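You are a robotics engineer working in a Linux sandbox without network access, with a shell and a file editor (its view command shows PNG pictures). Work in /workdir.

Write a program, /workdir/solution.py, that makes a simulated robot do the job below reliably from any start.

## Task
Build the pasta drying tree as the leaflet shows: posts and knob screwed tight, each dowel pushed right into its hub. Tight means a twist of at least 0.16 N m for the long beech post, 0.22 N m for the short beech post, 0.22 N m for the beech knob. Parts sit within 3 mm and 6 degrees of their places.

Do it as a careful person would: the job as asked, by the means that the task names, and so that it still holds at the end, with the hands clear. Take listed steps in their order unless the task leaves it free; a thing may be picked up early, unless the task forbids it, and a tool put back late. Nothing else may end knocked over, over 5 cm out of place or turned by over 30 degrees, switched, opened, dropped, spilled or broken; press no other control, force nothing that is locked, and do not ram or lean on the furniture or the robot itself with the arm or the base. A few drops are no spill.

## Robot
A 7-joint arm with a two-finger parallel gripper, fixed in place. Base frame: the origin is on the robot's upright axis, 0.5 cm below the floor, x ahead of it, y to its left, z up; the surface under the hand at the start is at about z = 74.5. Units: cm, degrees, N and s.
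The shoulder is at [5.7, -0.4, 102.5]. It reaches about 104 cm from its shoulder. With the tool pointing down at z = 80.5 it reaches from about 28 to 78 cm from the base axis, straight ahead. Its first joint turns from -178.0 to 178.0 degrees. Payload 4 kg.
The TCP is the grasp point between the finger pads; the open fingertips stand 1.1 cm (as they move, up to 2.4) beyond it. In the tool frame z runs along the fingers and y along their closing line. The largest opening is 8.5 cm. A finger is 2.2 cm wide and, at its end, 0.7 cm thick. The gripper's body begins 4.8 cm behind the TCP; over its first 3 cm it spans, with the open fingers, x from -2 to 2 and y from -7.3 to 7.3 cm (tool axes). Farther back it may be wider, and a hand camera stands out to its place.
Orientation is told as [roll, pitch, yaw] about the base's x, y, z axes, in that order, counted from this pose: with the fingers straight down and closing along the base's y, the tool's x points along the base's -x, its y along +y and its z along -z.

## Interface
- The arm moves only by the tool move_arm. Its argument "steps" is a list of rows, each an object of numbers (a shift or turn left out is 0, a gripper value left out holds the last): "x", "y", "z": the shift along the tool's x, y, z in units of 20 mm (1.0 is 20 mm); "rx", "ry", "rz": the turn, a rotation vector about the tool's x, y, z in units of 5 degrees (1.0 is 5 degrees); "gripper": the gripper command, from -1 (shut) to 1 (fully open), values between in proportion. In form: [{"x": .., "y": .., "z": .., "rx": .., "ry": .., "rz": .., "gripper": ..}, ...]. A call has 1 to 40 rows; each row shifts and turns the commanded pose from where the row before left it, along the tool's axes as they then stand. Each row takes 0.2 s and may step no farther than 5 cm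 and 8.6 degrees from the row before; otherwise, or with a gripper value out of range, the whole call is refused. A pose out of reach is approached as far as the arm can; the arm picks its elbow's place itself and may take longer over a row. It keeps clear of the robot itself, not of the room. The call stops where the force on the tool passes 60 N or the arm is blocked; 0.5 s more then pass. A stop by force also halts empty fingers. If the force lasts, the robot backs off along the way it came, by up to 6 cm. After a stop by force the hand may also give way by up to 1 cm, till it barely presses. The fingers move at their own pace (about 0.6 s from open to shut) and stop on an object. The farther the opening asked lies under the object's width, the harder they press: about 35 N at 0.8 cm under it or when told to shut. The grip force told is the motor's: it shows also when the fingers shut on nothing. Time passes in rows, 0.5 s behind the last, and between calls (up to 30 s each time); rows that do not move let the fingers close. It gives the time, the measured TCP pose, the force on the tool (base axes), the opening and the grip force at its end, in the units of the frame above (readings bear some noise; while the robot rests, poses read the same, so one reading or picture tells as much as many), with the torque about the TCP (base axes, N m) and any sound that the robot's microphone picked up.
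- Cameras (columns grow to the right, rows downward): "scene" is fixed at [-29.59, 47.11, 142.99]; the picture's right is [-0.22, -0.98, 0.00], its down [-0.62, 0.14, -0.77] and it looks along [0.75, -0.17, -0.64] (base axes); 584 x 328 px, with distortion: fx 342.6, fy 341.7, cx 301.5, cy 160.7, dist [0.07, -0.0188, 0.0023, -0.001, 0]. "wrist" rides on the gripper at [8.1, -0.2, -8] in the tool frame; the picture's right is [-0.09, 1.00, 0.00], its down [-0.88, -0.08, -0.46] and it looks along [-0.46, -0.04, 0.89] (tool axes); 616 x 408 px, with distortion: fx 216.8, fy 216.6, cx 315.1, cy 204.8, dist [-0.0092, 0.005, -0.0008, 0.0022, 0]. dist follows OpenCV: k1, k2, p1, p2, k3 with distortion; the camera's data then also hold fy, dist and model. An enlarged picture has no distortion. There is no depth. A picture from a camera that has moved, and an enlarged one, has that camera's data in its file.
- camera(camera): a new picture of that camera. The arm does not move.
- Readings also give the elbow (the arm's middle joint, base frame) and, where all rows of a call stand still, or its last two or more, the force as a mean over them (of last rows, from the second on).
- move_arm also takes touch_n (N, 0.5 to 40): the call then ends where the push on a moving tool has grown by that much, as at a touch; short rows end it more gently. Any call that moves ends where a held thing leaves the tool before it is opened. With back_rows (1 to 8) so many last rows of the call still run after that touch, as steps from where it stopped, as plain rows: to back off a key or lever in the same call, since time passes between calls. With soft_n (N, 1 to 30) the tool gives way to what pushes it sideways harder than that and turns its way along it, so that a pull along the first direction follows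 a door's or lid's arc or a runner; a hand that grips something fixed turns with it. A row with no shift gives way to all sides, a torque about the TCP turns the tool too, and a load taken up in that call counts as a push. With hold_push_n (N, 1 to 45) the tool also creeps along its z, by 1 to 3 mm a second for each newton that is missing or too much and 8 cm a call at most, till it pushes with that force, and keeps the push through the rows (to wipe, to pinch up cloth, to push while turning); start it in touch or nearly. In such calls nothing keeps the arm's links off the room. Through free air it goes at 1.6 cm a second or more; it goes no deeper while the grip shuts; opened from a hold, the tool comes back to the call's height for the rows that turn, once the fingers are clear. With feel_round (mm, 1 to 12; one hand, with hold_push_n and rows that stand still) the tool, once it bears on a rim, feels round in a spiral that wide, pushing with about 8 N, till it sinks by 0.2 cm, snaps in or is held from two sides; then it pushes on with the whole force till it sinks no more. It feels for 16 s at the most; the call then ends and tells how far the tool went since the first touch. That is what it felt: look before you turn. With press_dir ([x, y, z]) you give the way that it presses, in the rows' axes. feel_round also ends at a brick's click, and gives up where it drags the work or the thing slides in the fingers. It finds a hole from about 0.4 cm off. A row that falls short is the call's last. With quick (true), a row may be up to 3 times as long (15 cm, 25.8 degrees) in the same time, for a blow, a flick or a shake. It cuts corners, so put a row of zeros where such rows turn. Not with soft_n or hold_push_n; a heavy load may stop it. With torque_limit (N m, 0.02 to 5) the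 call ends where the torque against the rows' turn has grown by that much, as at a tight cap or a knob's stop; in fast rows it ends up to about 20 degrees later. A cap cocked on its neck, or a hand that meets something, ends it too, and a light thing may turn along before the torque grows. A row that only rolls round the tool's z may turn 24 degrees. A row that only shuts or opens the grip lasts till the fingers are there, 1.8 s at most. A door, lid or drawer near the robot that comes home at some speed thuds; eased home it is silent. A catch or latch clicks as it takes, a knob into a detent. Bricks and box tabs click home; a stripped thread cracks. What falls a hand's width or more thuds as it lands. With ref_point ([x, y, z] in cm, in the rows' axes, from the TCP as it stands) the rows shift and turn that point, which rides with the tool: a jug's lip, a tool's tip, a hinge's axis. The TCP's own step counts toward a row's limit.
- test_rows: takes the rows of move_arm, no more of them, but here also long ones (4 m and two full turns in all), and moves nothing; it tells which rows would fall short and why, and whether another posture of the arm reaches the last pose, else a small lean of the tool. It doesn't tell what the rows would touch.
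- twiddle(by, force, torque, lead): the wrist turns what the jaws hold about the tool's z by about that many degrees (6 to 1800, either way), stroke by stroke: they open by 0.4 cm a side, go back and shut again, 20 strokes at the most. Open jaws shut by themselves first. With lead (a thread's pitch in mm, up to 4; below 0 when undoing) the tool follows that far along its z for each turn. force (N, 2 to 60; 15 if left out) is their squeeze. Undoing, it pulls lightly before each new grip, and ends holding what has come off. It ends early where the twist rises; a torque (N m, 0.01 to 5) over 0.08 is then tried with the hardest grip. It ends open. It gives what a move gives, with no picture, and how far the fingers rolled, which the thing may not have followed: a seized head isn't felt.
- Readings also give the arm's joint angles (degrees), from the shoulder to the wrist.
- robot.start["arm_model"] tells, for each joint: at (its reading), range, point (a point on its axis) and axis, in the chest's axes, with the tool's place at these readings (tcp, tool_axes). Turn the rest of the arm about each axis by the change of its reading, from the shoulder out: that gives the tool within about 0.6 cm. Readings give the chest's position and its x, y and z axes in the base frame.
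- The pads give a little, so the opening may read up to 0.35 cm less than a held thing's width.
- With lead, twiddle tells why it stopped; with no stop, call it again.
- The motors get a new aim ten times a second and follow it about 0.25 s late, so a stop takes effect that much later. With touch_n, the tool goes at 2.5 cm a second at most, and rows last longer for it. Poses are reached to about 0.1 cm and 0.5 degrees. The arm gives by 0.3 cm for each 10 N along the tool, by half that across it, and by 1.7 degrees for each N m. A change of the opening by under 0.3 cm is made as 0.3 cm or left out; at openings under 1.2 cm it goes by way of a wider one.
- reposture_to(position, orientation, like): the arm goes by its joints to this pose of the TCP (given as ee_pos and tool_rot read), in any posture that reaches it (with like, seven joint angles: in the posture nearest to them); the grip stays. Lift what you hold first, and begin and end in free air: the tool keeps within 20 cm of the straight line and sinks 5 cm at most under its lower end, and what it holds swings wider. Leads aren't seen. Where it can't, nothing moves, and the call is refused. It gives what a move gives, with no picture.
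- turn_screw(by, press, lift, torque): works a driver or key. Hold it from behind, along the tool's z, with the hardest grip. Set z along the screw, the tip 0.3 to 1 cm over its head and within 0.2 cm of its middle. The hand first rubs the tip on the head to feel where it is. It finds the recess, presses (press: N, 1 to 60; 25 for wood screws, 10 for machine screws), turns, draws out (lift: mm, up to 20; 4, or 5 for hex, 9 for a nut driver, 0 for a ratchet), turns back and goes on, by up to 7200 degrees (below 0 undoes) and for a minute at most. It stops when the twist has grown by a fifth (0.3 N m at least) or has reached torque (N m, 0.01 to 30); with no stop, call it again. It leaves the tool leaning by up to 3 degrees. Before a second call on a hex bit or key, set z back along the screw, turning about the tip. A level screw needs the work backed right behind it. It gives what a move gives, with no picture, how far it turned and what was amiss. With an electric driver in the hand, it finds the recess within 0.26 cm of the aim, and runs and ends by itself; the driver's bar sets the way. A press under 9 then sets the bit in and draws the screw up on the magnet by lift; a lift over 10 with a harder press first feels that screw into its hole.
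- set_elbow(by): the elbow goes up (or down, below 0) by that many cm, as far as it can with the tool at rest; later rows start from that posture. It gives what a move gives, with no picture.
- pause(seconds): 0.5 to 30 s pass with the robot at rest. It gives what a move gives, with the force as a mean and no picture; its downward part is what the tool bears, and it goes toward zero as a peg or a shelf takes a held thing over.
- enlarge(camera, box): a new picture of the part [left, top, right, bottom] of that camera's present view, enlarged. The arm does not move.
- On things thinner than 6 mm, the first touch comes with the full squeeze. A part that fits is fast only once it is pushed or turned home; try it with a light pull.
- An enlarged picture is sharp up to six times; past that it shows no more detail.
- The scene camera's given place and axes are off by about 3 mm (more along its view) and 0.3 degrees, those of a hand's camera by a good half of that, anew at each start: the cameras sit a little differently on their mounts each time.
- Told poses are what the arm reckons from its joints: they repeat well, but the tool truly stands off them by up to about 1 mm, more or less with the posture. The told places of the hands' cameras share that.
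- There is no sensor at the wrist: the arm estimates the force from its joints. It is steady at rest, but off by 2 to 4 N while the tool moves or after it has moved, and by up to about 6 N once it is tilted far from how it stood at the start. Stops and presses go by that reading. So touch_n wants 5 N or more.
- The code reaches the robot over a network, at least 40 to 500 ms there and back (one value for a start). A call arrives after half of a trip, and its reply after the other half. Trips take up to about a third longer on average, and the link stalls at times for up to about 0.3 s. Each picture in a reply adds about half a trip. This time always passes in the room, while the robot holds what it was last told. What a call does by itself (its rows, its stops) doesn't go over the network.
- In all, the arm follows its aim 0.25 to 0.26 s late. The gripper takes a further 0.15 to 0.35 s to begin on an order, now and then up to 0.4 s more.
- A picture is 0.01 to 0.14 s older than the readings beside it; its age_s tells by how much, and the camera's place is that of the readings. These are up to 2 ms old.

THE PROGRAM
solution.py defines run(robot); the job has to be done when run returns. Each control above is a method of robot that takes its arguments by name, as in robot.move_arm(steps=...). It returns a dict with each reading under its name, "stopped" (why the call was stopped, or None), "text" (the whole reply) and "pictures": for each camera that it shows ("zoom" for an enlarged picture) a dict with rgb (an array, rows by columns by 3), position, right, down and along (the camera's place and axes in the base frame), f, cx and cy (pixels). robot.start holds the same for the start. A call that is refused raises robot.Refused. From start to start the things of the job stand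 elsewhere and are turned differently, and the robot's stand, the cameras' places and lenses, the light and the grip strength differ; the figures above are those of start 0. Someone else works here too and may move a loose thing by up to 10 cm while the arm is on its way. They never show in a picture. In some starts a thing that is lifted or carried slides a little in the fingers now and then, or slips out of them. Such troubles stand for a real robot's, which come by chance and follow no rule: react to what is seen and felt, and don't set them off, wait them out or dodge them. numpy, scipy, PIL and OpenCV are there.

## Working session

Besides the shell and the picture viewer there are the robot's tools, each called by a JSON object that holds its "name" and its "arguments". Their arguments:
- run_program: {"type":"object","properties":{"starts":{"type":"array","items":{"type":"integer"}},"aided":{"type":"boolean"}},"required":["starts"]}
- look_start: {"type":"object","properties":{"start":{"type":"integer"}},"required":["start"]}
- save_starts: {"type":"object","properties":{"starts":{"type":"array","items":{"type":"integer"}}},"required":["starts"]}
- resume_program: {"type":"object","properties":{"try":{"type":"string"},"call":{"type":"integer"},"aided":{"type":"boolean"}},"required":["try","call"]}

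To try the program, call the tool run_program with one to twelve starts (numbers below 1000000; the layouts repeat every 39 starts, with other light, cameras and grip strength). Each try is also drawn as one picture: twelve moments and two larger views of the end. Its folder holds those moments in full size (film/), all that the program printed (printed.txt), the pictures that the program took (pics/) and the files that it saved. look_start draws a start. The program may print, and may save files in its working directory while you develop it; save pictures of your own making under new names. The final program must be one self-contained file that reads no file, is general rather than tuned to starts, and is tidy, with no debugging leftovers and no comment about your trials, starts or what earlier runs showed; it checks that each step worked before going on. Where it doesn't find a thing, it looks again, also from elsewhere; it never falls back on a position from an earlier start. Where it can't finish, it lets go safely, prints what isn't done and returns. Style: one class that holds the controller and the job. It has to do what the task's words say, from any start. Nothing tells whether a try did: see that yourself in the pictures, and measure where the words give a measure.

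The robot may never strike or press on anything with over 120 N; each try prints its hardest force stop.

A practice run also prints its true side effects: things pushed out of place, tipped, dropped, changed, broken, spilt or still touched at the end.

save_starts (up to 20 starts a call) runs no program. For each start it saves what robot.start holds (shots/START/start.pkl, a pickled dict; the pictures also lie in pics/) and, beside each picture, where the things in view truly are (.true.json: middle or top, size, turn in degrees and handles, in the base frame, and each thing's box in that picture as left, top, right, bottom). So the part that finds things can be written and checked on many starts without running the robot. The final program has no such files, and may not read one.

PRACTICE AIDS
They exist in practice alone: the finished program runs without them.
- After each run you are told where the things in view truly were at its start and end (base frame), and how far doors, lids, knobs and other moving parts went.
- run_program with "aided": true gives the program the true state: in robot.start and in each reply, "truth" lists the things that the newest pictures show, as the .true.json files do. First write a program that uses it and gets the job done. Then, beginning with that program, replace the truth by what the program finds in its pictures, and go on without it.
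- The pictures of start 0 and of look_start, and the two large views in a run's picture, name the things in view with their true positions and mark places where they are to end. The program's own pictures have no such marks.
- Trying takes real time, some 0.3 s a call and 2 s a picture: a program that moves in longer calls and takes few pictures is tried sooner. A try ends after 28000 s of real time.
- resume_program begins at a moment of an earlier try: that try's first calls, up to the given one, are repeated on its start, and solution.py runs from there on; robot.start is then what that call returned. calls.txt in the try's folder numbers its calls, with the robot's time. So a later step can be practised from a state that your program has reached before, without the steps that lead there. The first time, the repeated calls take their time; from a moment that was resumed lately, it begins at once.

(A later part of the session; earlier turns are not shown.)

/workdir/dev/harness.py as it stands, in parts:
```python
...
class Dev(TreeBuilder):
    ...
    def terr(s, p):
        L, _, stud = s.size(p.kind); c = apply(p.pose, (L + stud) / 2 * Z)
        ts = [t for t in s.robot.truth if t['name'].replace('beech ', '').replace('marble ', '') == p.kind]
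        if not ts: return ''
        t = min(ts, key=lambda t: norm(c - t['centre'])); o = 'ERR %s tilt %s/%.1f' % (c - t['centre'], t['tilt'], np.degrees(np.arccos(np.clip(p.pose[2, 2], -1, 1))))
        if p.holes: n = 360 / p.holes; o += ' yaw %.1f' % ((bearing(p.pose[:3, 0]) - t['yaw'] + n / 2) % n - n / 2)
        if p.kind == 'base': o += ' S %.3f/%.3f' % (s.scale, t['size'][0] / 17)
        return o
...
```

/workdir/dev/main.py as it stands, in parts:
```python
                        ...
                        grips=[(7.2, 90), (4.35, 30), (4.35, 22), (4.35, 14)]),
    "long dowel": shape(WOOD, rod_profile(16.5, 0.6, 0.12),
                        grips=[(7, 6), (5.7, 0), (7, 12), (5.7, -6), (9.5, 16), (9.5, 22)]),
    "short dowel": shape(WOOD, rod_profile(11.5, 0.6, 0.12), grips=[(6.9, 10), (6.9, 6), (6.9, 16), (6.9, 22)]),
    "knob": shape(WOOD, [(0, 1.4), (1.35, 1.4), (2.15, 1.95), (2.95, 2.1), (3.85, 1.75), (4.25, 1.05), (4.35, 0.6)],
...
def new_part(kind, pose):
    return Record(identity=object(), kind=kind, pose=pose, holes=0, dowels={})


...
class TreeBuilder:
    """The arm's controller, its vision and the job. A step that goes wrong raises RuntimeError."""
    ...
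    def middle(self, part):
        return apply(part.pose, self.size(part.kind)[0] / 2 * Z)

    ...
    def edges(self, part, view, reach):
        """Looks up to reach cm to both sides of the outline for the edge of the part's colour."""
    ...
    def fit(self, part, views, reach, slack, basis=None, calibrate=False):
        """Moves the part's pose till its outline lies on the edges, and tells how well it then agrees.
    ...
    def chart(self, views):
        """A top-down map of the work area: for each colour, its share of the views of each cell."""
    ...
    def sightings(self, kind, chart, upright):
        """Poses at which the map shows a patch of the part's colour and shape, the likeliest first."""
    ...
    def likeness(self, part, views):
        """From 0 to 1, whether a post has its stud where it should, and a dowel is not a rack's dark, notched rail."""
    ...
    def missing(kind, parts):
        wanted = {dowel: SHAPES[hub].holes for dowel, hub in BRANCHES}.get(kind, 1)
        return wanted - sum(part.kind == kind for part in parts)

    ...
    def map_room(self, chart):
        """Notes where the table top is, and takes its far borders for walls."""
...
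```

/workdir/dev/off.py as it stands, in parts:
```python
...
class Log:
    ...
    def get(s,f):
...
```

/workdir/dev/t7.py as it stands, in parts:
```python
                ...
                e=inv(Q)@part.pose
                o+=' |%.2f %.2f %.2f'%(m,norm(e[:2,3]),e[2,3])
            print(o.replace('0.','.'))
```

```bash
cd /workdir && sed -n 830,1250p dev/main.py
```

```text
        if not self.glide(tool, 0.5, touch_n=10) and norm((self.tool - tool)[:3, 3]) > 0.4:
            raise RuntimeError(f"the fingers met something on their way to the {part.kind}")

    def seize(self, part, plan):
        if not plan:
            raise RuntimeError(f"the {part.kind} is out of the hand's reach")
        part.pose = plan.pose
        self.reach_round(part, plan.grasp, plan.tool)
        self.look_at(part, 0.1)
        self.grip(0)
        if abs(self.opening + 0.1 - plan.grasp.width) > 0.45:
            self.grip(plan.grasp.opening)
            raise RuntimeError(f"the fingers missed the {part.kind}")
        local = inv(self.tool) @ part.pose
        self.in_hand = shift(local[:3, 3] * [1, 0, 1]) @ turn(Y, bearing(local[[2, 0], 2]))
        self.held = part

    def take(self, part, plan):
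        self.seize(part, plan)
        self.loose.remove(part)
        self.glide(self.within_reach(shift(4.5 * Z) @ self.aim), 1.0)

    def release(self):
        """Lets go and draws the hand back."""
        self.held = None
        self.grip(self.opening + 2)
        self.back_off(7)

    def resting_places(self, part, lane=()):
        """Poses in which a part can be left on a free and handy patch of the table, off the base's lane."""
        length, radius, stud = self.size(part.kind)
        slender = length > 3 * radius
        extent = length / 2 + stud if slender else radius
        cells, span = self.ground.cells, norm((self.ground.cells - self.shoulder)[:, :2], axis=1)
        others = [other for other in [*self.tree, *self.loose, *self.racks, *lane] if other is not part]
        room = np.min([gaps(cells + height * Z, self.cylinders(others)).min(1) for height in (0, 14, 24)], 0)
        costs = (excess(extent + 4, room) + 2 * excess(extent + 3, self.ground.inland) + excess(np.abs(span - 49), 9)
                 + 0.02 * norm(cells - self.middle(part), axis=1))
        spot = cells[costs.argmin()]
        lying = [self.lying(part.kind, spot, heading, self.table) for heading in range(0, 360, 30)]
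        standing = [shift([*spot[:2], self.table])]
        return standing if part.pose[2, 2] > 0.9 else lying if slender else lying + standing

    def put_down(self, goals):
        hold = self.carrying(goals)
        self.travel(shift(4 * Z) @ hold.tool)
        self.glide(shift(-0.1 * Z) @ hold.tool, 0.4, touch_n=7)
        self.held.pose = hold.pose
        self.loose.append(self.held)
        self.release()

    def set_aside(self, part, lane=()):
        """Moves a part to a free and handy patch of the table."""
        grips = SHAPES[part.kind].grips
        grasps = [self.grasp(part.kind, *grip) for grip in [grips[0]] + [(grips[1][0], t) for t in (0, -12, 12, -24, 24)]]
        grasps += [Record(**{**vars(grasp), "pose": grasp.pose @ turn(Z, 180)}) for grasp in grasps]
        goals = self.resting_places(part, lane)
        self.take(part, self.plan_move(part, grasps, goals))
        self.put_down(goals)

    def fetch(self, kind, goal):
        """Takes a part of this kind so that it can be brought to goal; it is laid anew first if need be."""
        for last_chance in (False, True):
            parts = [part for part in self.loose if part.kind == kind]
            parts.sort(key=lambda part: norm(self.middle(part) - self.top(self.tree[0])))
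            for part in parts:
                plan = self.plan_move(part, self.grasps(kind), [goal])
                if plan:
                    return self.take(part, plan)
            if last_chance or not parts:
                raise RuntimeError(f"no {kind} is in sight and in reach")
            self.set_aside(parts[0])

    # ---------------------------------------------------------------- getting ready

    def unfold_arm(self):
        """Raises the hand over the table, with the elbow up and the wrist unwound."""
        goal = self.lookout(self.ahead)
        self.grip(WIDE_OPEN)
        self.follow(self.route(goal))
        self.command("set_elbow", by=20)
        if np.abs(self.angles - self.joints(goal)).max() > 60:
            orientation = Rotation.from_matrix((goal @ turn(Y, 180))[:3, :3]).as_euler("xyz", degrees=True)
            with suppress(self.robot.Refused):
                self.command("reposture_to", position=goal[:3, 3].tolist(), orientation=orientation.tolist(),
                             like=self.joints(goal).tolist())

    def search_base(self):
        """Looks round for the base, trying the likely tints of the light."""
        views = []
        for offset in (0, 20, -20, 40, -40):
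            self.travel(self.lookout(self.ahead + offset))
            views.append(self.picture())
            for cast in CASTS:
                self.neutral = cast
                for view in views:
                    self.sort_colours(view)
                base = self.find_base(self.chart(views), views, calibrate=True)
                if base:
                    return base
        raise RuntimeError("the base is not in sight")

    def get_bearings(self):
        """Learns the light's tint, the parts' scale, the table's height and the camera's true place from the base."""
        self.unfold_arm()
        base = self.search_base()
        self.travel(self.above(self.top(base), 19))
        self.neutral = np.median(self.picture(self.top(base), 3).tint, (0, 1))
        views = []
        for height, spin in ((19, -90), (19, 90), (8, 90), (8, -90), (8, 0)):
            self.travel(self.above(self.top(base), height, spin))
            views.append(self.portrait(base))
            if self.fit(base, views, 1.5, [1, 1, 1, 0, 0, 0], calibrate=True) < 0.7:
                raise RuntimeError("the base is not where it was")
        self.grip(3)
        self.glide(self.above(self.top(base), 4))
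        if self.glide(self.above(self.top(base), 0.8), 0.15, touch_n=7):
            raise RuntimeError("the fingers did not feel the base")
        self.command("move_arm", steps=[{"z": 0}] * 6, hold_push_n=8)
        level = self.tool[2, 3] - fingertip(self.opening)
        self.back_off(6)
        self.grip(WIDE_OPEN)
        for _ in range(2):
            self.table = base.pose[2, 3] = level - self.size("base")[0]
            self.mount_error = np.eye(4)
            self.fit(base, views, 1.0, [1, 1, 0, 0, 0, 0], calibrate=True)
        self.tree = [base]
        self.ahead = bearing(self.top(base) - self.shoulder)
        for outlook in OUTLOOKS:
            self.survey(*outlook)
            if not any(self.missing(kind, self.tree + self.loose) for kind in SHAPES):
                break

    def choose_site(self):
        """Where the hand can get all round the tree, the base's lane to there, and the parts in that lane."""
        start, radius = self.middle(self.tree[0]), self.size("base")[1]
        sites = np.vstack([start, self.ground.cells[self.ground.inland > radius + 2]])
        sites[:, 2] = start[2]
        lanes = start + np.linspace(0, 1, 12)[:, None, None] * (sites - start)
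        distance = norm(sites - start, axis=1)
        costs = excess(np.abs(norm((sites - self.shoulder)[:, :2], axis=1) - 44.5), 3.5) + 0.03 * distance + (distance > 0)
        costs += excess(22, gaps(sites, self.walls).min(1, initial=99))
        blocking = []
        for part in self.loose:
            room = gaps(lanes, self.cylinders([part])).min(2) - radius
            blocking.append(room.min(0) < np.minimum(3.5 if "dowel" in part.kind else 2.2, room[0] - 0.1))
            costs += blocking[-1] * (100 if "dowel" in part.kind else 1.5)
            if "dowel" in part.kind:
                costs += 0.3 * excess(25, norm(sites - self.middle(part), axis=1))
        best = costs.argmin()
        lane = [new_part("base", shift([*spot[:2], self.table])) for spot in lanes[:, best]]
        return lane, [part for part, blocks in zip(self.loose, blocking) if blocks[best]]

    def place_base(self):
        """Slides the base by its stud to where the hand can get all round the tree."""
        if self.held:
            self.put_down(self.resting_places(self.held))
        base = self.tree[0]
        lane, in_the_way = self.choose_site()
        site = self.top(lane[-1])
        if norm(site - self.top(base)) < 1:
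            return
        for part in in_the_way:
            self.set_aside(part, lane)
        height = fingertip(0.8) + 0.3
        spin = (bearing(site - self.top(base)) - bearing(self.top(base) - self.shoulder)) % 180 - 90
        self.reach_round(base, Record(width=0.8, opening=3), self.above(self.top(base), height, spin))
        self.grip(0)
        if self.opening > 0.3:
            self.glide(shift(site - self.top(base)) @ self.aim, 0.5, touch_n=35)
        self.release()
        self.shift_tree(self.tool[:3, 3] - self.top(base))
        self.grip(WIDE_OPEN)
        self.look_at(base, 0.6)
        if norm(site - self.top(base)) > 2:
            raise RuntimeError("the base did not come along")

    # ---------------------------------------------------------------- the trunk

    def stack(self, kind):
        """Sets the next part of the trunk on its stud and, if it has a thread, screws it tight."""
        seat = shift(self.top(self.tree[-1]))
        if not self.missing(kind, self.loose):
            self.fetch(kind, seat)
        if self.held:
            self.set_on_stud()
        elif not self.mounted(kind):
            # A part that is nowhere on the table may have slipped onto its stud.
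            self.tree.append(new_part(kind, seat))
        part = self.tree[-1]
        self.travel(self.above(self.top(part), 8))
        self.grip(WIDE_OPEN)
        try:
            self.look_at(part, 0.3)
        except RuntimeError:
            self.tree.pop()
            raise
        if SHAPES[kind].thread:
            self.screw_tight(part)

    def set_on_stud(self):
        part, below = self.held, self.tree[-1]
        stud = max(self.top(other)[2] + self.size(other.kind)[2] for other in self.tree) - self.top(below)[2]
        thread = SHAPES[part.kind].thread * self.scale
        hang = excess(apply(self.in_hand, self.balls(part.kind)[:, :3])[:, 2].max(), 0)
        self.travel(self.above(self.top(below), stud + hang + 5) @ shift([-5, 7, 0]))
        self.look_at(below, 0.3)
        seat = shift(self.top(below))
        self.travel(shift((stud + 2) * Z) @ self.carrying([seat]).tool)
        self.look_at_held()
        self.trim(self.aligned(self.tool, shift((stud + 0.6) * Z) @ seat))
        self.trim(self.aligned(self.tool, shift((stud + 0.4) * Z) @ seat))
        self.glide(self.aligned(self.aim, shift((thread - 0.4) * Z) @ seat), 0.15, touch_n=7)
        caught = seat[2, 3] + (thread + 0.25 if thread else 0.6)
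        if thread or part.pose[2, 3] > caught:
            down = (-self.tool[2, :3]).tolist()
            self.command("move_arm", steps=[{"z": 0}] * 3, hold_push_n=8, feel_round=3, press_dir=down)
        if part.pose[2, 3] > caught:
            self.glide(shift((stud + 2) * Z) @ self.aim, 0.5)
            raise RuntimeError(f"the {part.kind} did not go onto its stud")
        part.pose = shift(thread * Z) @ seat
        self.tree.append(part)
        self.release()

    def screw_tight(self, part):
        """Turns a part from above till the wrist has met the tightening twist twice running."""
        grasp = self.grasp(part.kind, *SHAPES[part.kind].grips[0])
        self.reach_round(part, grasp, self.above(part.pose[:3, 3], grasp.pose[2, 3]))
        stops = 0
        for _ in range(8):
            reply = self.command("twiddle", by=900, force=20, torque=TIGHT, lead=THREAD_LEAD)
            stops = stops + 1 if "torque asked for" in str(reply["stopped"]) else 0
            if stops == 2:
                break
        self.release()
        if stops < 2:
            raise RuntimeError(f"the {part.kind} does not come tight")
        seat = self.top(self.tree[-2])
        part.pose = shift(seat)
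        self.grip(WIDE_OPEN)
        self.look_at(part, 0.4)
        if part.pose[2, 3] > seat[2] + 0.3:
            raise RuntimeError(f"the {part.kind} has not come down onto its seat")

    # ---------------------------------------------------------------- the branches

    def face(self, hub, heading, distance=11):
        """Looks at a hub through the open fingers from the side that heading points to."""
        self.travel(shift(self.middle(hub)) @ turn(Z, heading) @ shift([distance, 0, 5.5]) @ turn(Y, 6) @ turn(X, 180))
        self.grip(WIDE_OPEN)
        return self.portrait(hub)

    def find_holes(self, hub):
        """Measures a hub from three sides and finds which way its holes point."""
        count, (length, radius, _) = SHAPES[hub.kind].holes, self.size(hub.kind)
        views = [self.face(hub, bearing(hub.pose[:3, 3] - self.shoulder) + side) for side in (-90, 0, 90)]
        hub.holes = 0
        self.fit(hub, views, 1.0, [0.3, 0.3, 0.2, 0, 0, 0])
        angles = np.radians(np.arange(360))
        spokes = np.column_stack([np.cos(angles), np.sin(angles), 0 * angles]) @ hub.pose[:3, :3].T
        belt = self.middle(hub) + radius * spokes
        phase = 0
        for view in views:
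            bare = ~np.isin(self.labels_at(view, belt[None])[0], (SHAPES[hub.kind].colour, HIDDEN))
            facing = (unit(self.eye(view) - belt) * spokes).sum(1) > 0.35
            phase += np.exp(1j * count * angles[bare & facing]).sum()
        hub.pose, hub.holes = hub.pose @ turn(Z, np.angle(phase, deg=True) / count), count
        if abs(phase) < 20 or self.fit(hub, views, 0.4, [0.1, 0.1, 0.1, 0, 0, 3]) < 0.6:
            hub.holes = 0
            raise RuntimeError(f"the holes of the {hub.kind} are not to be seen")

    def check_branch(self, hub, hole):
        """Measures by how much the dowel in a hole stands short of home."""
        dowel = hub.dowels[hole]
        expected = excess(self.shortfall(hub, hole), 0)
        # From this distance the dowel's end shows against the base, not against the floor.
        view = self.face(hub, bearing(dowel.pose[:3, 2]), max(11, 0.85 * self.size(dowel.kind)[0]))
        if self.fit(hub, [view], 0.8, [0.2, 0.2, 0.02, 0, 0, 0.5]) < 0.45:
            raise RuntimeError(f"the {hub.kind} is not where it was")
        dowel.pose = self.socket(hub, hole, expected)
        if self.fit(dowel, [self.picture(self.top(dowel), 2.5)], 1.2, [0, 0, 1, 1, 0, 0], dowel.pose) < 0.45:
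            self.tree.remove(hub.dowels.pop(hole))
            raise RuntimeError(f"the {dowel.kind} has not stayed in its hole")
        return self.shortfall(hub, hole)

    def shortfall(self, hub, hole):
        return apply(inv(self.socket(hub, hole)), hub.dowels[hole].pose[:3, 3])[2]

    def hole_picture(self, hub, hole):
        return self.picture(self.socket(hub, hole, HOLE_DEPTH * self.scale)[:3, 3], 1.8)

    def look_at_hole(self, hub, hole):
        if self.fit(hub, [self.hole_picture(hub, hole)], 0.6, [0.1, 0.1, 0.02, 0, 0, 0.3]) < 0.45:
            raise RuntimeError(f"the {hub.kind} is not where it was")

    def enter_hole(self, hub, hole):
        """Brings the held dowel into line with a hole and its tip just inside."""
        depth = HOLE_DEPTH * self.scale
        stand_off = self.socket(hub, hole, depth + 2.4)
        # Beside the hole the tip shows against the hub's plain colour.
        self.travel(self.carrying([stand_off @ shift([1.2, 1.55 * self.scale, 0])]).tool)
        self.look_at_held()
        self.trim(self.aligned(self.tool, stand_off))
        self.look_at_hole(hub, hole)
        for gap in (0.5, 0.2):
            self.trim(self.aligned(self.tool, self.socket(hub, hole, depth + gap)))
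        hub.dowels[hole] = self.held
        self.tree.append(self.held)
        self.glide(self.aligned(self.aim, self.socket(hub, hole, depth - 0.3)), 0.2)

    def lean(self, hub, hole, expected):
        """How far a hole has gone back because the dowel's push tilts the tree about the base's far edge."""
        upright, socket = hub.pose, self.socket(hub, hole)
        arm = socket[:3, 3] - self.tree[0].pose[:3, 3] + self.size("base")[1] * socket[:3, 2]
        hinge, view = shift(-arm) @ socket, self.hole_picture(hub, hole)
        hub.pose = hinge @ turn(Y, np.degrees(expected / arm[2])) @ inv(hinge) @ upright
        self.fit(hub, [view], 0.6, [0, 0.1, 0, 0, 0.7, 0], hinge)
        moved, hub.pose = self.socket(hub, hole), upright
        return -apply(inv(socket), moved[:3, 3])[2]

    def twist(self, feed):
        """Feeds the held dowel along its axis while twisting it to and fro; a straight push would tip the tree."""
        start, share = self.aim, np.linspace(0, 1, 17)[1:]
        screw = shift(np.outer(-feed * share, Z)) @ turn(Z, np.interp(share, [0, 0.25, 0.75, 1], [0, 24, -24, 0]))
        if not self.follow(start @ self.in_hand @ screw @ inv(self.in_hand)):
            self.glide(start, 0.3)

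    def twist_home(self, hub, hole):
        """Works the held dowel in till it goes no deeper and the tree begins to give way, then lets go."""
        dowel, mouth = self.held, HOLE_DEPTH * self.scale - 0.4
        short, lean = self.shortfall(hub, hole), 0
        # Held by the very fingertips, a dowel would roll out where the hole gets tight; it is gripped anew there.
        enough = 0.8 if norm(inv(self.in_hand)[:2, 3]) > 1.6 else -0.35
        for cycle in range(14):
            self.twist(np.clip(short + 0.3, 0.3, 0.45) - max(lean, 0))
            lean = self.lean(hub, hole, lean)
            before, short = short, self.shortfall(hub, hole) + lean
            home = short < 0.3 and before - short < 0.06 and lean > 0.13
            if home or short < enough or (cycle > 2 and short > mouth):
                break
        if short > mouth:
            for feed in (-0.6, -0.5, -0.5, -1):
                self.twist(feed)
            self.tree.remove(hub.dowels.pop(hole))
            raise RuntimeError(f"the {dowel.kind} did not enter its hole")
        self.glide(shift(excess(lean, 0.05) * dowel.pose[:3, 2]) @ self.aim, 0.1)
        self.release()

    def add_branch(self, kind, hub_kind, rank):
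        """Fills one hole of a hub; the holes nearest to and farthest from the arm get the handiest dowels."""
        hub = self.mounted(hub_kind)
        if not hub.holes:
            self.find_holes(hub)
        if len(hub.dowels) == rank:
            hole = max(set(range(hub.holes)) - set(hub.dowels),
                       key=lambda free: abs(self.socket(hub, free)[:3, 2] @ (hub.pose[:3, 3] - self.shoulder)))
            if not self.held:
                self.fetch(kind, self.socket(hub, hole, 1.0))
            self.enter_hole(hub, hole)
            self.twist_home(hub, hole)
        hole, dowel = list(hub.dowels.items())[rank]
        if self.check_branch(hub, hole) > 0.15:
            self.seize(dowel, self.plan_move(dowel, self.grasps(kind), [dowel.pose]))
            self.look_at_hole(hub, hole)
            self.twist_home(hub, hole)
            if self.check_branch(hub, hole) > 0.28:
                raise RuntimeError(f"the {kind} is not right in")

    # ---------------------------------------------------------------- the job

    def recover(self, attempt):
        """Gets the hand clear after a mishap and takes stock anew."""
        if self.held in self.tree:
            self.held = None
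        if not self.held:
            self.grip(max(self.opening, 2.4))
        self.back_off(5)
        if self.held and attempt % 2 == 0:
            self.put_down(self.resting_places(self.held))
        if not self.held:
            self.grip(WIDE_OPEN)
        if self.tree:
            self.survey(*OUTLOOKS[(attempt - 1) % 3])

    def persist(self, step, *arguments):
        for attempt in range(ATTEMPTS):
            try:
                if attempt:
                    self.recover(attempt)
                step(*arguments)
                return True
            except (RuntimeError, self.robot.Refused) as trouble:
                print(f"Trouble: {trouble}.")
        return False

    def withdraw(self):
        if self.held in self.tree:
            self.release()
        if self.held:
            self.put_down(self.resting_places(self.held))
        self.travel(self.lookout(self.ahead))

    def build(self):
        steps = [("find the parts", self.get_bearings), ("place the base", self.place_base)]
        steps += [(f"mount the {kind}", self.stack, kind) for kind in TRUNK]
        steps += [(f"push in {kind} {rank + 1}", self.add_branch, kind, hub, rank)
                  for kind, hub in BRANCHES for rank in range(SHAPES[hub].holes)]
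        while steps and self.persist(*steps[0][1:]):
            steps.pop(0)
        self.persist(self.withdraw)
        print("Not done: " + ", ".join(step[0] for step in steps) + "." if steps else "The tree is built.")


def run(robot):
    TreeBuilder(robot).build()
```

```bash
cd /workdir && cat dev/harness.py dev/mk.py dev/sv.py dev/off.py dev/ed.py
```

```text
# ======================= development harness =======================
import pickle, time, base64, zlib, traceback
np.set_printoptions(precision=2, suppress=True, linewidth=220)
class Spy:
    def __init__(s, robot):
        s._r = robot; s.start = robot.start; s.Refused = robot.Refused; s.n = 0; s.truth = []; s.clock = 0; s.last = robot.start
    def __getattr__(s, name):
        def call(**kw):
            s.n += 1
            r = getattr(s._r, name)(**kw)
            if r.get('truth'): s.truth = r['truth']
            s.clock = r.get('clock', s.clock)
            if 'ee_pos' in r: s.last = r
            if name == 'set_elbow': return r
            if name not in ('move_arm', 'enlarge', 'camera') or r.get('stopped') or 'out of reach' in r['text'] or 'heard' in r['text'] or 'hold_push_n' in kw:
                extra = [l[:150] for l in r['text'].split('\n') if any(w in l for w in ('heard', 'rolled', 'reach', 'stopped', 'felt', 'strokes'))]
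                print(f'   #{s.n} t{s.clock:.0f} {name}', np.array(r['ee_pos']), 'F', np.round(r['contact_force']), 'q', np.round(r['joint angles']).astype(int), extra)
            if 'feel_round' in kw: print('   FEEL', [l for l in r['text'].split('\n') if not l.startswith(('ee_', 'tool_', 'joint', 'elbow', 'chest', 'clock', 'gripper', 'moment', 'contact'))])
            return r
        return call
class Dev(TreeBuilder):
    quiet = False; shots = 0
    def say(s, *a): print(f'   #{s.robot.n} t{s.robot.clock:.0f}', *a)
    def terr(s, p):
        L, _, stud = s.size(p.kind); c = apply(p.pose, (L + stud) / 2 * Z)
        ts = [t for t in s.robot.truth if t['name'].replace('beech ', '').replace('marble ', '') == p.kind]
        if not ts: return ''
        t = min(ts, key=lambda t: norm(c - t['centre'])); o = 'ERR %s tilt %s/%.1f' % (c - t['centre'], t['tilt'], np.degrees(np.arccos(np.clip(p.pose[2, 2], -1, 1))))
        if p.holes: n = 360 / p.holes; o += ' yaw %.1f' % ((bearing(p.pose[:3, 0]) - t['yaw'] + n / 2) % n - n / 2)
        if p.kind == 'base': o += ' S %.3f/%.3f' % (s.scale, t['size'][0] / 17)
        return o
    def draw(s, v, parts):
        im = v.rgb[..., ::-1].clip(0, 255).astype(np.uint8).copy()
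        for p in parts:
            e = s.edges(p, v, .15)
            for (x, y), f, n in zip(s.project(v, e.points), e.found, e.seen):
                if 0 <= x < im.shape[1] - 1 and 0 <= y < im.shape[0] - 1:
                    cv2.circle(im, (int(x + .5), int(y + .5)), int(e.pixel < .04), (255, 255, 0) if f else (0, 0, 255) if n else (255, 0, 255), -1)
        return im
    def pad(s, im):
        k = min(616 / im.shape[1], 400 / im.shape[0]); im = cv2.resize(im, (int(im.shape[1] * k), int(im.shape[0] * k)), interpolation=cv2.INTER_AREA)
        return cv2.copyMakeBorder(im, 0, 400 - im.shape[0], 0, 616 - im.shape[1], 0)
    def fit(s, part, views, reach, slack, basis=None, calibrate=False):
        before = part.pose
        if s.quiet != 1 and KEEP:
            s.fits.append(dict(n=s.robot.n, kind=part.kind, pose=before, holes=part.holes, views=[v.id for v in views], args=(reach, slack, basis, calibrate), state=s.state(), truth=s.robot.truth))
        m = s.merit = super().fit(part, views, reach, slack, basis, calibrate)
        if not s.quiet:
            B = np.eye(3) if basis is None else basis[:3, :3]
            s.say('fit', part.kind, '%.2f' % m, 'd', (part.pose - before)[:3, 3] @ B, (turning(part.pose @ inv(before)) @ B).round(1), s.terr(part))
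            cv2.imwrite('o%03d_%s.jpg' % (s.robot.n, part.kind.replace(' ', '')), np.hstack([s.pad(s.draw(v, [part])) for v in views[-2:]]))
        return m
    def view(s, picture):
        v = super().view(picture); v.id = s.robot.n
        if KEEP: s.pics[v.id] = ({**picture, 'rgb': cv2.imencode('.jpg', picture['rgb'][..., ::-1], [1, 97, cv2.IMWRITE_JPEG_SAMPLING_FACTOR, cv2.IMWRITE_JPEG_SAMPLING_FACTOR_444])[1]}, s.opening)
        return v
    def find_parts(s, chart, views):
        s.quiet = True; f = super().find_parts(chart, views); s.quiet = False
        if KEEP: s.fits.append(dict(n=s.robot.n, kind='survey', views=[v.id for v in views], state=s.state(), truth=s.robot.truth))
        s.say('survey', len(f), 'missing', {k: s.missing(k, f + s.tree + [s.held] * bool(s.held)) for k in SHAPES if s.missing(k, f + s.tree + [s.held] * bool(s.held))})
        cv2.imwrite('o%03d_survey.jpg' % s.robot.n, np.hstack([s.draw(v, f + s.tree)[:400] for v in views]))
        return f
    def route(s, goal):
        t = time.time(); r = super().route(goal)
        if time.time() - t > 3: s.say('slow route %.0fs' % (time.time() - t))
        return r
    def travel(s, goal):
        super().travel(goal); d = inv(s.within_reach(goal)) @ s.tool
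        if VERBOSE or norm(d[:3, 3]) > .4: s.say('at', s.tool[:3, 3].round(1), 'off', d[:3, 3], turning(d).round(1), 'q', s.angles.round().astype(int), s.joints(s.tool).round().astype(int))
    def trim(s, goal):
        super().trim(goal); d = inv(goal) @ s.tool
        if VERBOSE or norm(d[:3, 3]) > .1: s.say('trim off', d[:3, 3], turning(d).round(1))
    def plan_move(s, part, grasps, goals):
        p = super().plan_move(part, grasps, goals)
        s.say('plan', part.kind, s.middle(part).round(1), p and ('cost %.2f' % p.cost, [g is p.grasp for g in grasps].index(True), s.joints(p.tool).round().astype(int).tolist()))
        return p
    def take(s, part, plan):
        super().take(part, plan); s.say('took', part.kind, s.opening, '%.2f' % plan.grasp.width, s.robot.last['gripper_force'])
    def lean(s, hub, hole, e):
        s.quiet = 2
        try: v = super().lean(hub, hole, e)
        finally: s.quiet = False
        s.say('SHORT %.2f/%.2f' % (v + s.shortfall(hub, hole), v), 'pos', apply(inv(s.socket(hub, hole)), s.held.pose[:3, 3]), 'F', (s.robot.last['contact_force'] @ s.socket(hub, hole)[:3, :3]).round(1), 'm %.2f' % s.merit, s.tgap(hub, s.held)); return v
    def tgap(s, hub, d):
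        h = [t for t in s.robot.truth if t['name'] == hub.kind]; ds = [t for t in s.robot.truth if t['name'] == d.kind]
        if not (h and ds): return ''
        t = min(ds, key=lambda t: norm(s.middle(d) - t['centre']))
        return 'true %.2f' % (norm(np.subtract(t['centre'], h[0]['centre'])) - s.size(d.kind)[0] / 2 - (2.94 - HOLE_DEPTH) * s.scale)
    def check_branch(s, hub, hole):
        v = super().check_branch(hub, hole); s.say('GAP %.2f' % v, s.tgap(hub, hub.dowels[hole])); return v
    def release(s):
        if s.held and s.held in s.tree and 'dowel' not in s.held.kind: s.say('SET', s.held.kind, (s.tool @ s.in_hand - s.held.pose)[:3, 3], 'F', s.robot.last['contact_force'])
        super().release()
    def state(s):
        return zlib.compress(pickle.dumps({k: v for k, v in vars(s).items() if k not in ('robot', 'lens', 'fits', 'pics', 'ground', 'done')}))
    def persist(s, step, *a):
        name = '_'.join([step.__name__, *map(str, a)]).replace(' ', '')
        if name in s.done: return True
        if s.done and s.done[-1] == STOP: raise KeyboardInterrupt
        print('==', name, 'call', s.robot.n, 't %.0f real %.0f' % (s.robot.clock, time.time() - T0))
        ok = super().persist(step, *a)
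        if ok:
            s.done.append(name)
            open('state_%s_%d.b64' % (name, s.robot.n), 'wb').write(base64.b64encode(zlib.compress(pickle.dumps((s.state(), s.ground, s.done, {**s.lens, 'rgb': s.lens['rgb'] * 0}, s.robot.n)))))
        return ok
def run(robot):
    global T0
    T0 = time.time(); spy = Spy(robot)
    if STATE:
        b = Dev.__new__(Dev); st, b.ground, b.done, b.lens, spy.n = pickle.loads(zlib.decompress(base64.b64decode(STATE)))
        vars(b).update(pickle.loads(zlib.decompress(st))); b.robot = spy; vars(b).setdefault('dowel_lightness', 1.)
        for p in b.tree + b.loose: vars(p).setdefault('dowels', {})
    else:
        b = Dev(spy); b.done = []
    b.fits = []; b.pics = {}
    try: (globals().get('custom') or Dev.build)(b)
    except KeyboardInterrupt: pass
    except Exception: print('CRASH', traceback.format_exc()[-1200:])
    if KEEP: pickle.dump((b.fits, b.pics, b.lens), open('log.pkl', 'wb'))
    print('END calls', spy.n, 't %.0f real %.0f' % (spy.clock, time.time() - T0), 'mount', b.mount_error[:3, 3], turning(b.mount_error), b.neutral)
    print('\n' * 2600)
import sys
# mk.py [state=file] [stop=name] [v=1] [extra=file]
o=dict(a.split('=') for a in sys.argv[1:])
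s=open('/workdir/dev/main.py').read()+open('/workdir/dev/harness.py').read()
s+='STATE=%r\nSTOP=%r\nVERBOSE=%s\nKEEP=1\n'%(open(o['state']).read() if 'state' in o else None,o.get('stop'),o.get('v',0))
if 'extra' in o: s+=open(o['extra']).read()
compile(s,'s','exec');open('/workdir/solution.py','w').write(s)
# replay surveys: sv.py run:n ...   (no n: all)
from off import *
ims=[]
for a in sys.argv[1:]:
    run,*ns=a.split(':'); L=Log(run)
    for f in L.fits:
        if f['kind']!='survey' or (ns and str(f['n']) not in ns): continue
        b,_,views,f=L.get(f); t=time.time(); ch=b.chart(views); b.map_room(ch)
        T=[t for g in L.fits if abs(g['n']-f['n'])<130 for t in g['truth']]
        b.robot.truth=f['truth']+list(T)
        found=TreeBuilder.find_parts(b,ch,views); k=found+b.tree+[b.held]*bool(b.held)
        o=[];D=[p for p in found if 'dowel' in p.kind]
        if len(D)>8: L.dl=np.median([b.finish(p,views)[0] for p in D])
        for p in found:
            e=b.terr(p); m=b.agreement(p,views)*b.likeness(p,views)
            if m<.6 or e and np.abs(np.array(e[5:e.index(']')].split(),float)).max()>.6: o.append('%s %.2f %s %s'%(p.kind,m,b.middle(p).round(1),e[:e.find(']')+1]))
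        (o or any(b.missing(q,k) for q in SHAPES)) and print(run,f['n'],len(found),{q:b.missing(q,k) for q in SHAPES if b.missing(q,k)} or '',*o,'%.0fs'%(time.time()-t))
        ims+=[b.draw(v,found) for v in views]
sheet(ims[:9],w=616)
# offline replay of logged fits
import sys,glob
exec(open('/workdir/dev/main.py').read()+open('/workdir/dev/harness.py').read());KEEP=0
PAL=np.array([[0,0,0],[200,90,30],[190,190,190],[60,160,230],[0,0,220],[0,170,0]],np.uint8)
class Log:
    def __init__(s,run): s.fits,s.pics,s.lens=pickle.load(open('/workdir/runs/%s/log.pkl'%run,'rb'))
    def get(s,f):
        if isinstance(f,int): f=[x for x in s.fits if x['n']==f][-1]
        b=Dev.__new__(Dev);vars(b).update(pickle.loads(zlib.decompress(f['state'])));b.lens=s.lens;vars(b).setdefault('dowel_lightness',getattr(s,'dl',1.));b.quiet=True
        b.robot=Record(n=f['n'],clock=0,truth=f['truth']);views=[];keep=b.tool,b.opening
        for i in f['views']:
            p,b.opening=s.pics[i];views.append(b.view({**p,'rgb':cv2.imdecode(p['rgb'],1)[...,::-1]}))
        b.place_tool(keep[0]);b.opening=keep[1];part=None
        if 'pose' in f:
            part=next((p for p in b.tree+b.loose+[b.held] if p and p.kind==f['kind'] and np.allclose(p.pose,f['pose'],atol=1e-3)),None) or new_part(f['kind'],f['pose']);part.holes=f['holes']
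        return b,part,views,f
def sheet(ims,cols=3,w=500):
    ims=[cv2.resize(i,None,fx=min(w/i.shape[1],w*.66/i.shape[0]),fy=min(w/i.shape[1],w*.66/i.shape[0]),interpolation=cv2.INTER_AREA) for i in ims]
    H=max(i.shape[0] for i in ims);W=max(i.shape[1] for i in ims)
    ims=[cv2.copyMakeBorder(i,0,H-i.shape[0],0,W-i.shape[1],0) for i in ims]
    while len(ims)%cols: ims.append(ims[0]*0)
    cv2.imwrite('/workdir/view/a.png',np.vstack([np.hstack(ims[i:i+cols]) for i in range(0,len(ims),cols)]))
def edit(*pairs, f='/workdir/dev/main.py'):
    s=open(f).read()
    for a,b in zip(pairs[::2],pairs[1::2]):
        assert s.count(a)==1,(s.count(a),a)
        s=s.replace(a,b)
    compile(s,f,'exec');open(f,'w').write(s)
def method(name,new,f='/workdir/dev/main.py'):
    import re
    s=open(f).read();a=s.index('    def %s('%name);m=re.search(r'\n\n(    def |    @|    # ---|\ndef )',s[a:])
    s=s[:a]+new.strip('\n')+s[a+m.start():] if new else s[:a]+s[a+m.start()+2:]
    compile(s,f,'exec');open(f,'w').write(s)
```

```bash
cd /workdir/dev && cat > t12.py <<'E'
from off import *
for a in sys.argv[1:]:
    run,*ns=a.split(':'); L=Log(run)
    for f in L.fits:
        if f['kind']!='survey' or str(f['n']) not in ns: continue
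        b,_,views,f=L.get(f); ch=b.chart(views); b.map_room(ch)
        T=[t for g in L.fits if abs(g['n']-f['n'])<130 for t in g['truth']]
        b.robot.truth=f['truth']+list(T)
        print(run,f['n'],'table',b.table)
        for kind in ('short dowel','long dowel'):
            if not b.missing(kind,b.tree): continue
            for pose in b.sightings(kind,ch,False):
                p=new_part(kind,pose); m=TreeBuilder.fit(b,p,views,.9,[.5,.5,.05,0,0,5])
                if m>.45:
                    E=[b.edges(p,v,.15) for v in views]
                    print(kind,b.middle(p).round(1),'%.2f %.2f'%(m,b.likeness(p,views)),[(int(e.unclear.sum()),int(e.seen.sum())) for e in E],b.terr(p)[:26])
E
python t12.py 026_start23:429:499:680 026_start30:543
```

```text
026_start23 429 table 74.93434195123946
long dowel [53.7 14.7 76.8] 0.82 0.41 [(5, 112), (4, 94), (78, 0)] ERR [ 10.43 -15.44   1.41]
long dowel [53.8 15.5 75.5] 0.95 0.34 [(5, 110), (4, 92), (76, 0)] ERR [ 10.5  -14.59   0.1 ]
long dowel [43.1 28.8 76.8] 0.92 0.73 [(11, 87), (72, 10), (47, 23)] ERR [-0.24 -1.28  1.37] ti
long dowel [43.  30.  75.5] 0.99 0.75 [(7, 89), (71, 9), (44, 24)] ERR [-0.26 -0.13  0.1 ] ti
long dowel [ 43.8 -57.3  76.8] 0.93 1.00 [(9, 84), (12, 104), (13, 114)] ERR [ 0.13 -0.03  0.11] ti
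long dowel [ 43.9 -57.9  75.5] 0.80 0.85 [(16, 82), (14, 102), (13, 110)] ERR [ 0.23 -0.48 -1.17] ti
long dowel [59.7 12.4 76.8] 0.72 0.39 [(5, 114), (4, 96), (57, 60)] ERR [ 16.41 -17.72   1.41]
long dowel [60.  13.3 75.5] 0.85 0.35 [(5, 110), (4, 92), (58, 58)] ERR [ 16.68 -16.81   0.1 ]
long dowel [ 38.1 -46.7  76.8] 0.89 1.00 [(21, 92), (21, 112), (19, 120)] ERR [0.09 0.02 0.11] tilt 
long dowel [ 38.  -47.   75.5] 0.72 0.85 [(24, 90), (22, 108), (22, 118)] ERR [-0.06 -0.18 -1.16] ti
long dowel [ 42.3 -54.7  76.8] 0.89 0.95 [(19, 86), (21, 106), (21, 116)] ERR [0.04 0.03 0.12] tilt 
long dowel [ 42.3 -55.2  75.5] 0.78 0.83 [(20, 84), (19, 104), (22, 112)] ERR [ 0.05 -0.51 -1.16] ti
long dowel [ 39.6 -49.3  76.8] 0.90 0.97 [(19, 90), (20, 110), (21, 118)] ERR [0.05 0.08 0.11] tilt 
long dowel [ 39.6 -49.7  75.5] 0.76 0.82 [(22, 88), (23, 108), (20, 116)] ERR [ 0.06 -0.29 -1.16] ti
long dowel [ 41.  -52.   76.8] 0.90 1.00 [(18, 88), (19, 108), (17, 118)] ERR [0.06 0.1  0.11] tilt 
long dowel [ 41.  -52.4  75.5] 0.76 0.85 [(22, 86), (21, 106), (20, 114)] ERR [ 0.09 -0.33 -1.16] ti
long dowel [ 35.6 -43.5  75.5] 0.45 0.55 [(27, 92), (8, 110), (8, 118)] ERR [-1.08  0.63 -1.21] ti
long dowel [24.3  6.6 76.8] 0.58 0.96 [(63, 75), (52, 86), (72, 28)] ERR [-18.95 -23.53   1.39]
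long dowel [24.6 10.2 76.8] 0.58 0.95 [(52, 96), (61, 64), (72, 24)] ERR [-18.68 -19.89   1.4 ]
long dowel [24.1  3.2 76.8] 0.58 0.94 [(75, 57), (49, 96), (67, 46)] ERR [-12.1   13.03 -22.92]
long dowel [ 19.  -77.9  76.8] 0.50 1.00 [(4, 9), (31, 63), (35, 98)] ERR [-24.67 -20.51   0.08]
long dowel [ 49.6 -15.2  76.8] 0.50 0.50 [(8, 62), (12, 84), (23, 12)] ERR [ -4.25   7.04 -22.99]
long dowel [ 20.4 -58.9  76.8] 0.47 1.00 [(39, 67), (49, 94), (41, 112)] ERR [-18.95  -9.52   0.09]
long dowel [23.8  0.3 76.8] 0.56 0.91 [(82, 45), (50, 95), (61, 63)] ERR [-12.38  10.13 -22.92]
long dowel [ 21.2 -42.4  76.8] 0.51 0.91 [(67, 21), (74, 61), (48, 118)] ERR [-15.51   1.71   0.07]
long dowel [ 20.7 -54.7  76.8] 0.46 0.98 [(41, 61), (50, 96), (39, 116)] ERR [-17.29  -8.03   0.09]
long dowel [ 19.4 -73.   76.8] 0.47 1.00 [(13, 28), (42, 82), (30, 102)] ERR [-24.29 -15.62   0.07]
long dowel [ 18.4 -86.2  76.8] 0.52 0.84 [(0, 0), (10, 22), (51, 74)] ERR [-25.34 -28.83   0.1 ]
026_start23 499 table 74.93434195123946
long dowel [53.7 14.8 76.8] 0.82 0.44 [(5, 112), (8, 94), (76, 0)] ERR [ 10.44 -15.33   1.41]
long dowel [53.8 15.5 75.5] 0.94 0.39 [(5, 110), (6, 92), (76, 0)] ERR [ 10.47 -14.59   0.1 ]
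long dowel [38.8 39.2 76.8] 0.91 0.99 [(2, 88), (74, 0), (28, 36)] ERR [ 0.08 -1.41  1.41] ti
long dowel [38.5 40.5 75.5] 0.98 0.82 [(0, 86), (72, 0), (22, 40)] ERR [-0.17 -0.11  0.1 ] ti
long dowel [43.  28.8 76.8] 0.92 0.65 [(11, 87), (74, 9), (45, 25)] ERR [-0.28 -1.29  1.37] ti
long dowel [43.  30.  75.5] 1.00 0.75 [(7, 89), (72, 8), (42, 26)] ERR [-0.27 -0.12  0.1 ] ti
long dowel [59.6 12.4 76.8] 0.72 0.38 [(5, 114), (5, 96), (59, 56)] ERR [ 16.34 -17.73   1.41]
long dowel [59.9 13.3 75.5] 0.86 0.42 [(6, 112), (3, 92), (60, 52)] ERR [ 16.63 -16.82   0.1 ]
long dowel [ 43.8 -57.2  76.8] 0.93 1.00 [(9, 84), (11, 104), (15, 114)] ERR [ 0.1  -0.04  0.12] ti
long dowel [ 43.9 -57.8  75.5] 0.79 0.85 [(16, 82), (14, 102), (13, 110)] ERR [ 0.19 -0.42 -1.17] ti
long dowel [ 40.9 -51.9  76.8] 0.90 1.00 [(19, 88), (19, 108), (18, 118)] ERR [0.09 0.06 0.11] tilt 
long dowel [ 40.9 -52.4  75.5] 0.78 0.85 [(23, 86), (19, 106), (20, 114)] ERR [-0.03 -0.3  -1.17] ti
long dowel [ 42.3 -54.6  76.8] 0.89 0.95 [(19, 86), (20, 106), (20, 116)] ERR [0.02 0.11 0.12] tilt 
long dowel [ 42.4 -55.1  75.5] 0.77 0.84 [(22, 84), (19, 104), (20, 112)] ERR [-0.   -0.4  -1.17] ti
long dowel [ 35.6 -51.5  76.8] 0.58 0.33 [(41, 86), (29, 106), (31, 120)] ERR [-3.8  -2.09  0.07] ti
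long dowel [ 43.5 -46.7  76.7] 0.59 0.45 [(32, 92), (27, 112), (30, 118)] ERR [4.12 2.49 0.  ] tilt 
long dowel [ 35.9 -43.2  75.5] 0.46 0.66 [(25, 92), (9, 110), (7, 118)] ERR [-0.77  0.91 -1.22] ti
long dowel [ 38.2 -41.9  75.5] 0.46 0.44 [(8, 94), (9, 112), (6, 118)] ERR [ 1.55  2.15 -1.22] ti
long dowel [24.3  6.6 76.8] 0.58 0.94 [(63, 75), (52, 86), (71, 30)] ERR [-18.98 -23.51   1.39]
long dowel [24.6 10.4 76.8] 0.58 0.94 [(52, 97), (61, 63), (71, 26)] ERR [-18.71 -19.71   1.4 ]
long dowel [ 49.6 -15.3  76.8] 0.52 0.50 [(5, 58), (27, 85), (24, 14)] ERR [ -5.27  -1.75 -22.78]
long dowel [24.2  4.6 76.8] 0.54 0.93 [(71, 65), (49, 96), (71, 37)] ERR [-12.04  14.4  -22.92]
long dowel [ 19.  -77.9  76.8] 0.48 1.00 [(4, 10), (32, 65), (34, 98)] ERR [-24.7  -20.53   0.08]
long dowel [ 20.4 -59.5  76.8] 0.47 1.00 [(37, 65), (47, 92), (35, 112)] ERR [-18.99 -10.08   0.1 ]
long dowel [ 20.2 -62.9  76.8] 0.46 1.00 [(36, 70), (45, 90), (25, 110)] ERR [-20.61 -10.85   0.08]
long dowel [ 20.7 -53.9  76.8] 0.48 0.92 [(42, 58), (49, 96), (46, 116)] ERR [-17.28  -7.19   0.08]
long dowel [23.8  0.4 76.8] 0.54 0.91 [(82, 43), (51, 95), (62, 62)] ERR [-12.39  10.21 -22.93]
long dowel [ 21.2 -42.5  76.8] 0.52 0.91 [(67, 19), (74, 61), (46, 118)] ERR [-15.53   1.58   0.09]
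long dowel [ 18.7 -81.3  76.8] 0.50 1.00 [(0, 1), (21, 45), (56, 94)] ERR [-25.04 -23.92   0.07]
long dowel [ 19.4 -73.4  76.8] 0.48 1.00 [(13, 28), (42, 82), (31, 102)] ERR [-24.32 -16.01   0.07]
026_start23 680 table 74.93434195123946
long dowel [53.7 14.7 76.8] 0.80 0.46 [(5, 112), (5, 94), (76, 0)] ERR [ 10.44 -15.39   1.41]
long dowel [53.8 15.5 75.5] 0.95 0.36 [(5, 110), (4, 92), (76, 0)] ERR [ 10.49 -14.58   0.1 ]
long dowel [38.9 39.3 76.8] 0.94 0.96 [(2, 88), (74, 0), (26, 38)] ERR [ 0.15 -1.26  1.41] ti
long dowel [38.5 40.5 75.5] 0.99 0.80 [(0, 86), (72, 0), (20, 42)] ERR [-0.2  -0.13  0.1 ] ti
long dowel [59.6 12.4 76.8] 0.73 0.38 [(4, 114), (3, 96), (65, 47)] ERR [ 16.35 -17.67   1.4 ]
long dowel [59.9 13.3 75.5] 0.88 0.35 [(5, 112), (5, 92), (71, 35)] ERR [ 16.64 -16.83   0.1 ]
long dowel [ 44.9 -49.2  76.7] 0.71 0.46 [(11, 90), (6, 110), (7, 116)] ERR [1.16 8.22 0.01] tilt 
long dowel [ 45.  -49.5  75.5] 0.72 0.45 [(9, 90), (7, 108), (7, 114)] ERR [ 1.32  7.87 -1.17] ti
long dowel [ 35.6 -51.5  76.7] 0.70 0.51 [(25, 86), (6, 106), (5, 120)] ERR [-8.07  5.86  0.05] ti
long dowel [ 35.6 -51.7  75.5] 0.72 0.46 [(9, 84), (5, 104), (4, 116)] ERR [-8.12  5.72 -1.2 ] ti
long dowel [ 36.7 -53.5  76.8] 0.73 0.50 [(23, 84), (6, 104), (6, 118)] ERR [-7.    3.87  0.05] ti
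long dowel [ 36.8 -54.   75.5] 0.67 0.44 [(8, 84), (7, 102), (7, 116)] ERR [-6.88  3.4  -1.21] ti
long dowel [ 43.7 -47.1  76.7] 0.69 0.48 [(11, 92), (4, 112), (6, 118)] ERR [ 0.03 10.32 -0.03] ti
long dowel [ 43.8 -47.2  75.5] 0.70 0.43 [(6, 90), (6, 110), (6, 114)] ERR [ 0.07 10.19 -1.17] ti
long dowel [ 35.9 -43.2  75.5] 0.45 0.60 [(24, 92), (9, 110), (6, 118)] ERR [-7.77 14.22 -1.21] ti
long dowel [ 38.3 -41.9  75.5] 0.46 0.44 [(8, 94), (8, 112), (7, 118)] ERR [-5.39 15.51 -1.2 ] ti
long dowel [ 50.  -15.4  76.8] 0.50 0.58 [(4, 58), (27, 88), (25, 25)] ERR [ -4.9   -1.76 -22.78]
long dowel [40.6 17.6 76.8] 0.48 0.65 [(106, 13), (90, 23), (45, 48)] ERR [ -2.71 -12.48   1.41]
long dowel [ 20.1 -63.7  76.8] 0.46 1.00 [(34, 69), (46, 90), (33, 110)] ERR [-23.56  -6.31   0.09]
long dowel [24.3  6.6 76.8] 0.56 0.88 [(63, 76), (59, 86), (70, 32)] ERR [-18.97 -23.54   1.39]
long dowel [24.6 10.2 76.8] 0.57 0.74 [(52, 97), (68, 64), (71, 26)] ERR [-18.71 -19.87   1.4 ]
long dowel [ 20.4 -59.6  76.8] 0.46 1.00 [(37, 66), (48, 92), (38, 112)] ERR [-23.32  -2.23   0.09]
long dowel [ 20.7 -54.2  76.8] 0.45 0.97 [(40, 59), (50, 96), (36, 116)] ERR [-22.99   3.16   0.09]
long dowel [ 19.4 -73.5  76.8] 0.48 1.00 [(13, 27), (42, 82), (30, 102)] ERR [-24.35 -16.14   0.07]
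long dowel [36.3 22.4 76.8] 0.45 0.73 [(102, 0), (86, 5), (52, 68)] ERR [-6.96 -7.68  1.41] ti
long dowel [ 21.2 -42.4  76.8] 0.52 0.90 [(67, 19), (74, 60), (43, 118)] ERR [-22.55  14.98   0.08]
026_start30 543 table 73.10518956030349
long dowel [18.  52.6 74.8] 0.74 1.00 [(3, 116), (6, 100), (27, 78)] ERR [ 0.24 -0.05  1.21] ti
long dowel [17.6 52.8 73.7] 0.88 0.85 [(0, 114), (6, 98), (22, 76)] ERR [-0.18  0.2   0.07] ti
long dowel [25.  68.  74.9] 0.85 0.64 [(4, 110), (3, 94), (16, 68)] ERR [ 7.21 15.37  1.32] ti
long dowel [24.8 68.6 73.7] 0.92 0.56 [(5, 106), (5, 92), (16, 71)] ERR [ 6.96 16.01  0.07] ti
long dowel [30.8 70.6 74.9] 0.77 0.56 [(6, 106), (4, 94), (15, 56)] ERR [12.99 18.05  1.33] ti
long dowel [30.6 71.4 73.7] 0.90 0.43 [(5, 104), (4, 92), (16, 59)] ERR [12.82 18.78  0.06] ti
long dowel [71.5 13.4 74.9] 0.89 1.00 [(7, 78), (9, 98), (16, 112)] ERR [-0.07  0.09  0.02] ti
long dowel [71.8 13.3 74.4] 0.89 1.00 [(9, 78), (7, 96), (11, 110)] ERR [ 0.06 -0.02 -0.54] ti
long dowel [63.4 17.2 74.9] 0.90 1.00 [(16, 86), (17, 106), (23, 116)] ERR [-0.01  0.12  0.03] ti
long dowel [63.5 17.1 74.4] 0.88 1.00 [(16, 83), (19, 104), (20, 116)] ERR [ 0.1   0.   -0.47] ti
long dowel [66.1 15.9 74.9] 0.89 1.00 [(15, 82), (15, 104), (19, 116)] ERR [-0.09  0.13  0.04] ti
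long dowel [68.7 14.7 74.9] 0.84 1.00 [(15, 80), (16, 100), (21, 114)] ERR [-0.16  0.22  0.03] ti
long dowel [59.  14.2 74.9] 0.47 0.43 [(32, 82), (30, 106), (31, 118)] ERR [-1.86 -3.97  0.04] ti
long dowel [36.7 33.  75. ] 0.54 0.81 [(51, 82), (10, 85), (55, 46)] ERR [ -0.26   3.27 -22.64]
long dowel [51.7 -5.8 75. ] 0.60 0.83 [(78, 0), (74, 36), (54, 110)] ERR [-11.56 -22.91   0.06]
long dowel [54.  -8.4 75. ] 0.58 0.70 [(74, 0), (80, 19), (52, 108)] ERR [-12.26 -24.15   0.05]
long dowel [-17.1  72.2  75. ] 0.64 0.93 [(43, 86), (15, 29), (21, 5)] ERR [-34.86  19.6    1.36]
long dowel [-15.5  70.4  75. ] 0.70 1.00 [(41, 86), (20, 39), (28, 6)] ERR [-33.27  17.77   1.36]
long dowel [-19.2  74.6  75. ] 0.59 0.91 [(43, 82), (6, 15), (10, 4)] ERR [-36.96  21.96   1.35]
long dowel [46.9 -0.3 75. ] 0.55 0.85 [(82, 0), (77, 38), (51, 114)] ERR [-11.19 -19.83   0.05]
long dowel [-11.3  94.2  75. ] 0.66 0.50 [(5, 76), (0, 0), (0, 0)] ERR [-29.11  41.6    1.36]
long dowel [49.8 -3.6 75. ] 0.60 0.85 [(80, 0), (75, 36), (54, 112)] ERR [-11.11 -21.81   0.06]
long dowel [-2.6 55.8 75. ] 0.62 0.92 [(52, 102), (46, 78), (68, 0)] ERR [-20.44   3.23   1.36]
long dowel [-3.9 57.3 75. ] 0.60 0.93 [(49, 102), (43, 82), (68, 0)] ERR [-21.71   4.68   1.36]
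long dowel [-0.5 53.4 75. ] 0.59 0.90 [(54, 106), (50, 75), (70, 0)] ERR [-18.32   0.82   1.36]
long dowel [ 1.9 50.6 75. ] 0.63 0.92 [(53, 108), (52, 79), (74, 0)] ERR [-15.87  -1.98   1.36]
long dowel [-10.7  65.   75. ] 0.57 0.91 [(43, 94), (37, 72), (57, 5)] ERR [-28.54  12.42   1.36]
long dowel [-13.3  67.9  75. ] 0.59 0.92 [(41, 90), (27, 55), (40, 6)] ERR [-31.08  15.29   1.36]
long dowel [-9.2 63.3 75. ] 0.58 0.95 [(43, 96), (39, 76), (58, 4)] ERR [-27.04  10.74   1.36]
long dowel [29.5 41.  75. ] 0.47 0.86 [(2, 96), (4, 9), (25, 59)] ERR [ 11.71 -11.59   1.37]
```

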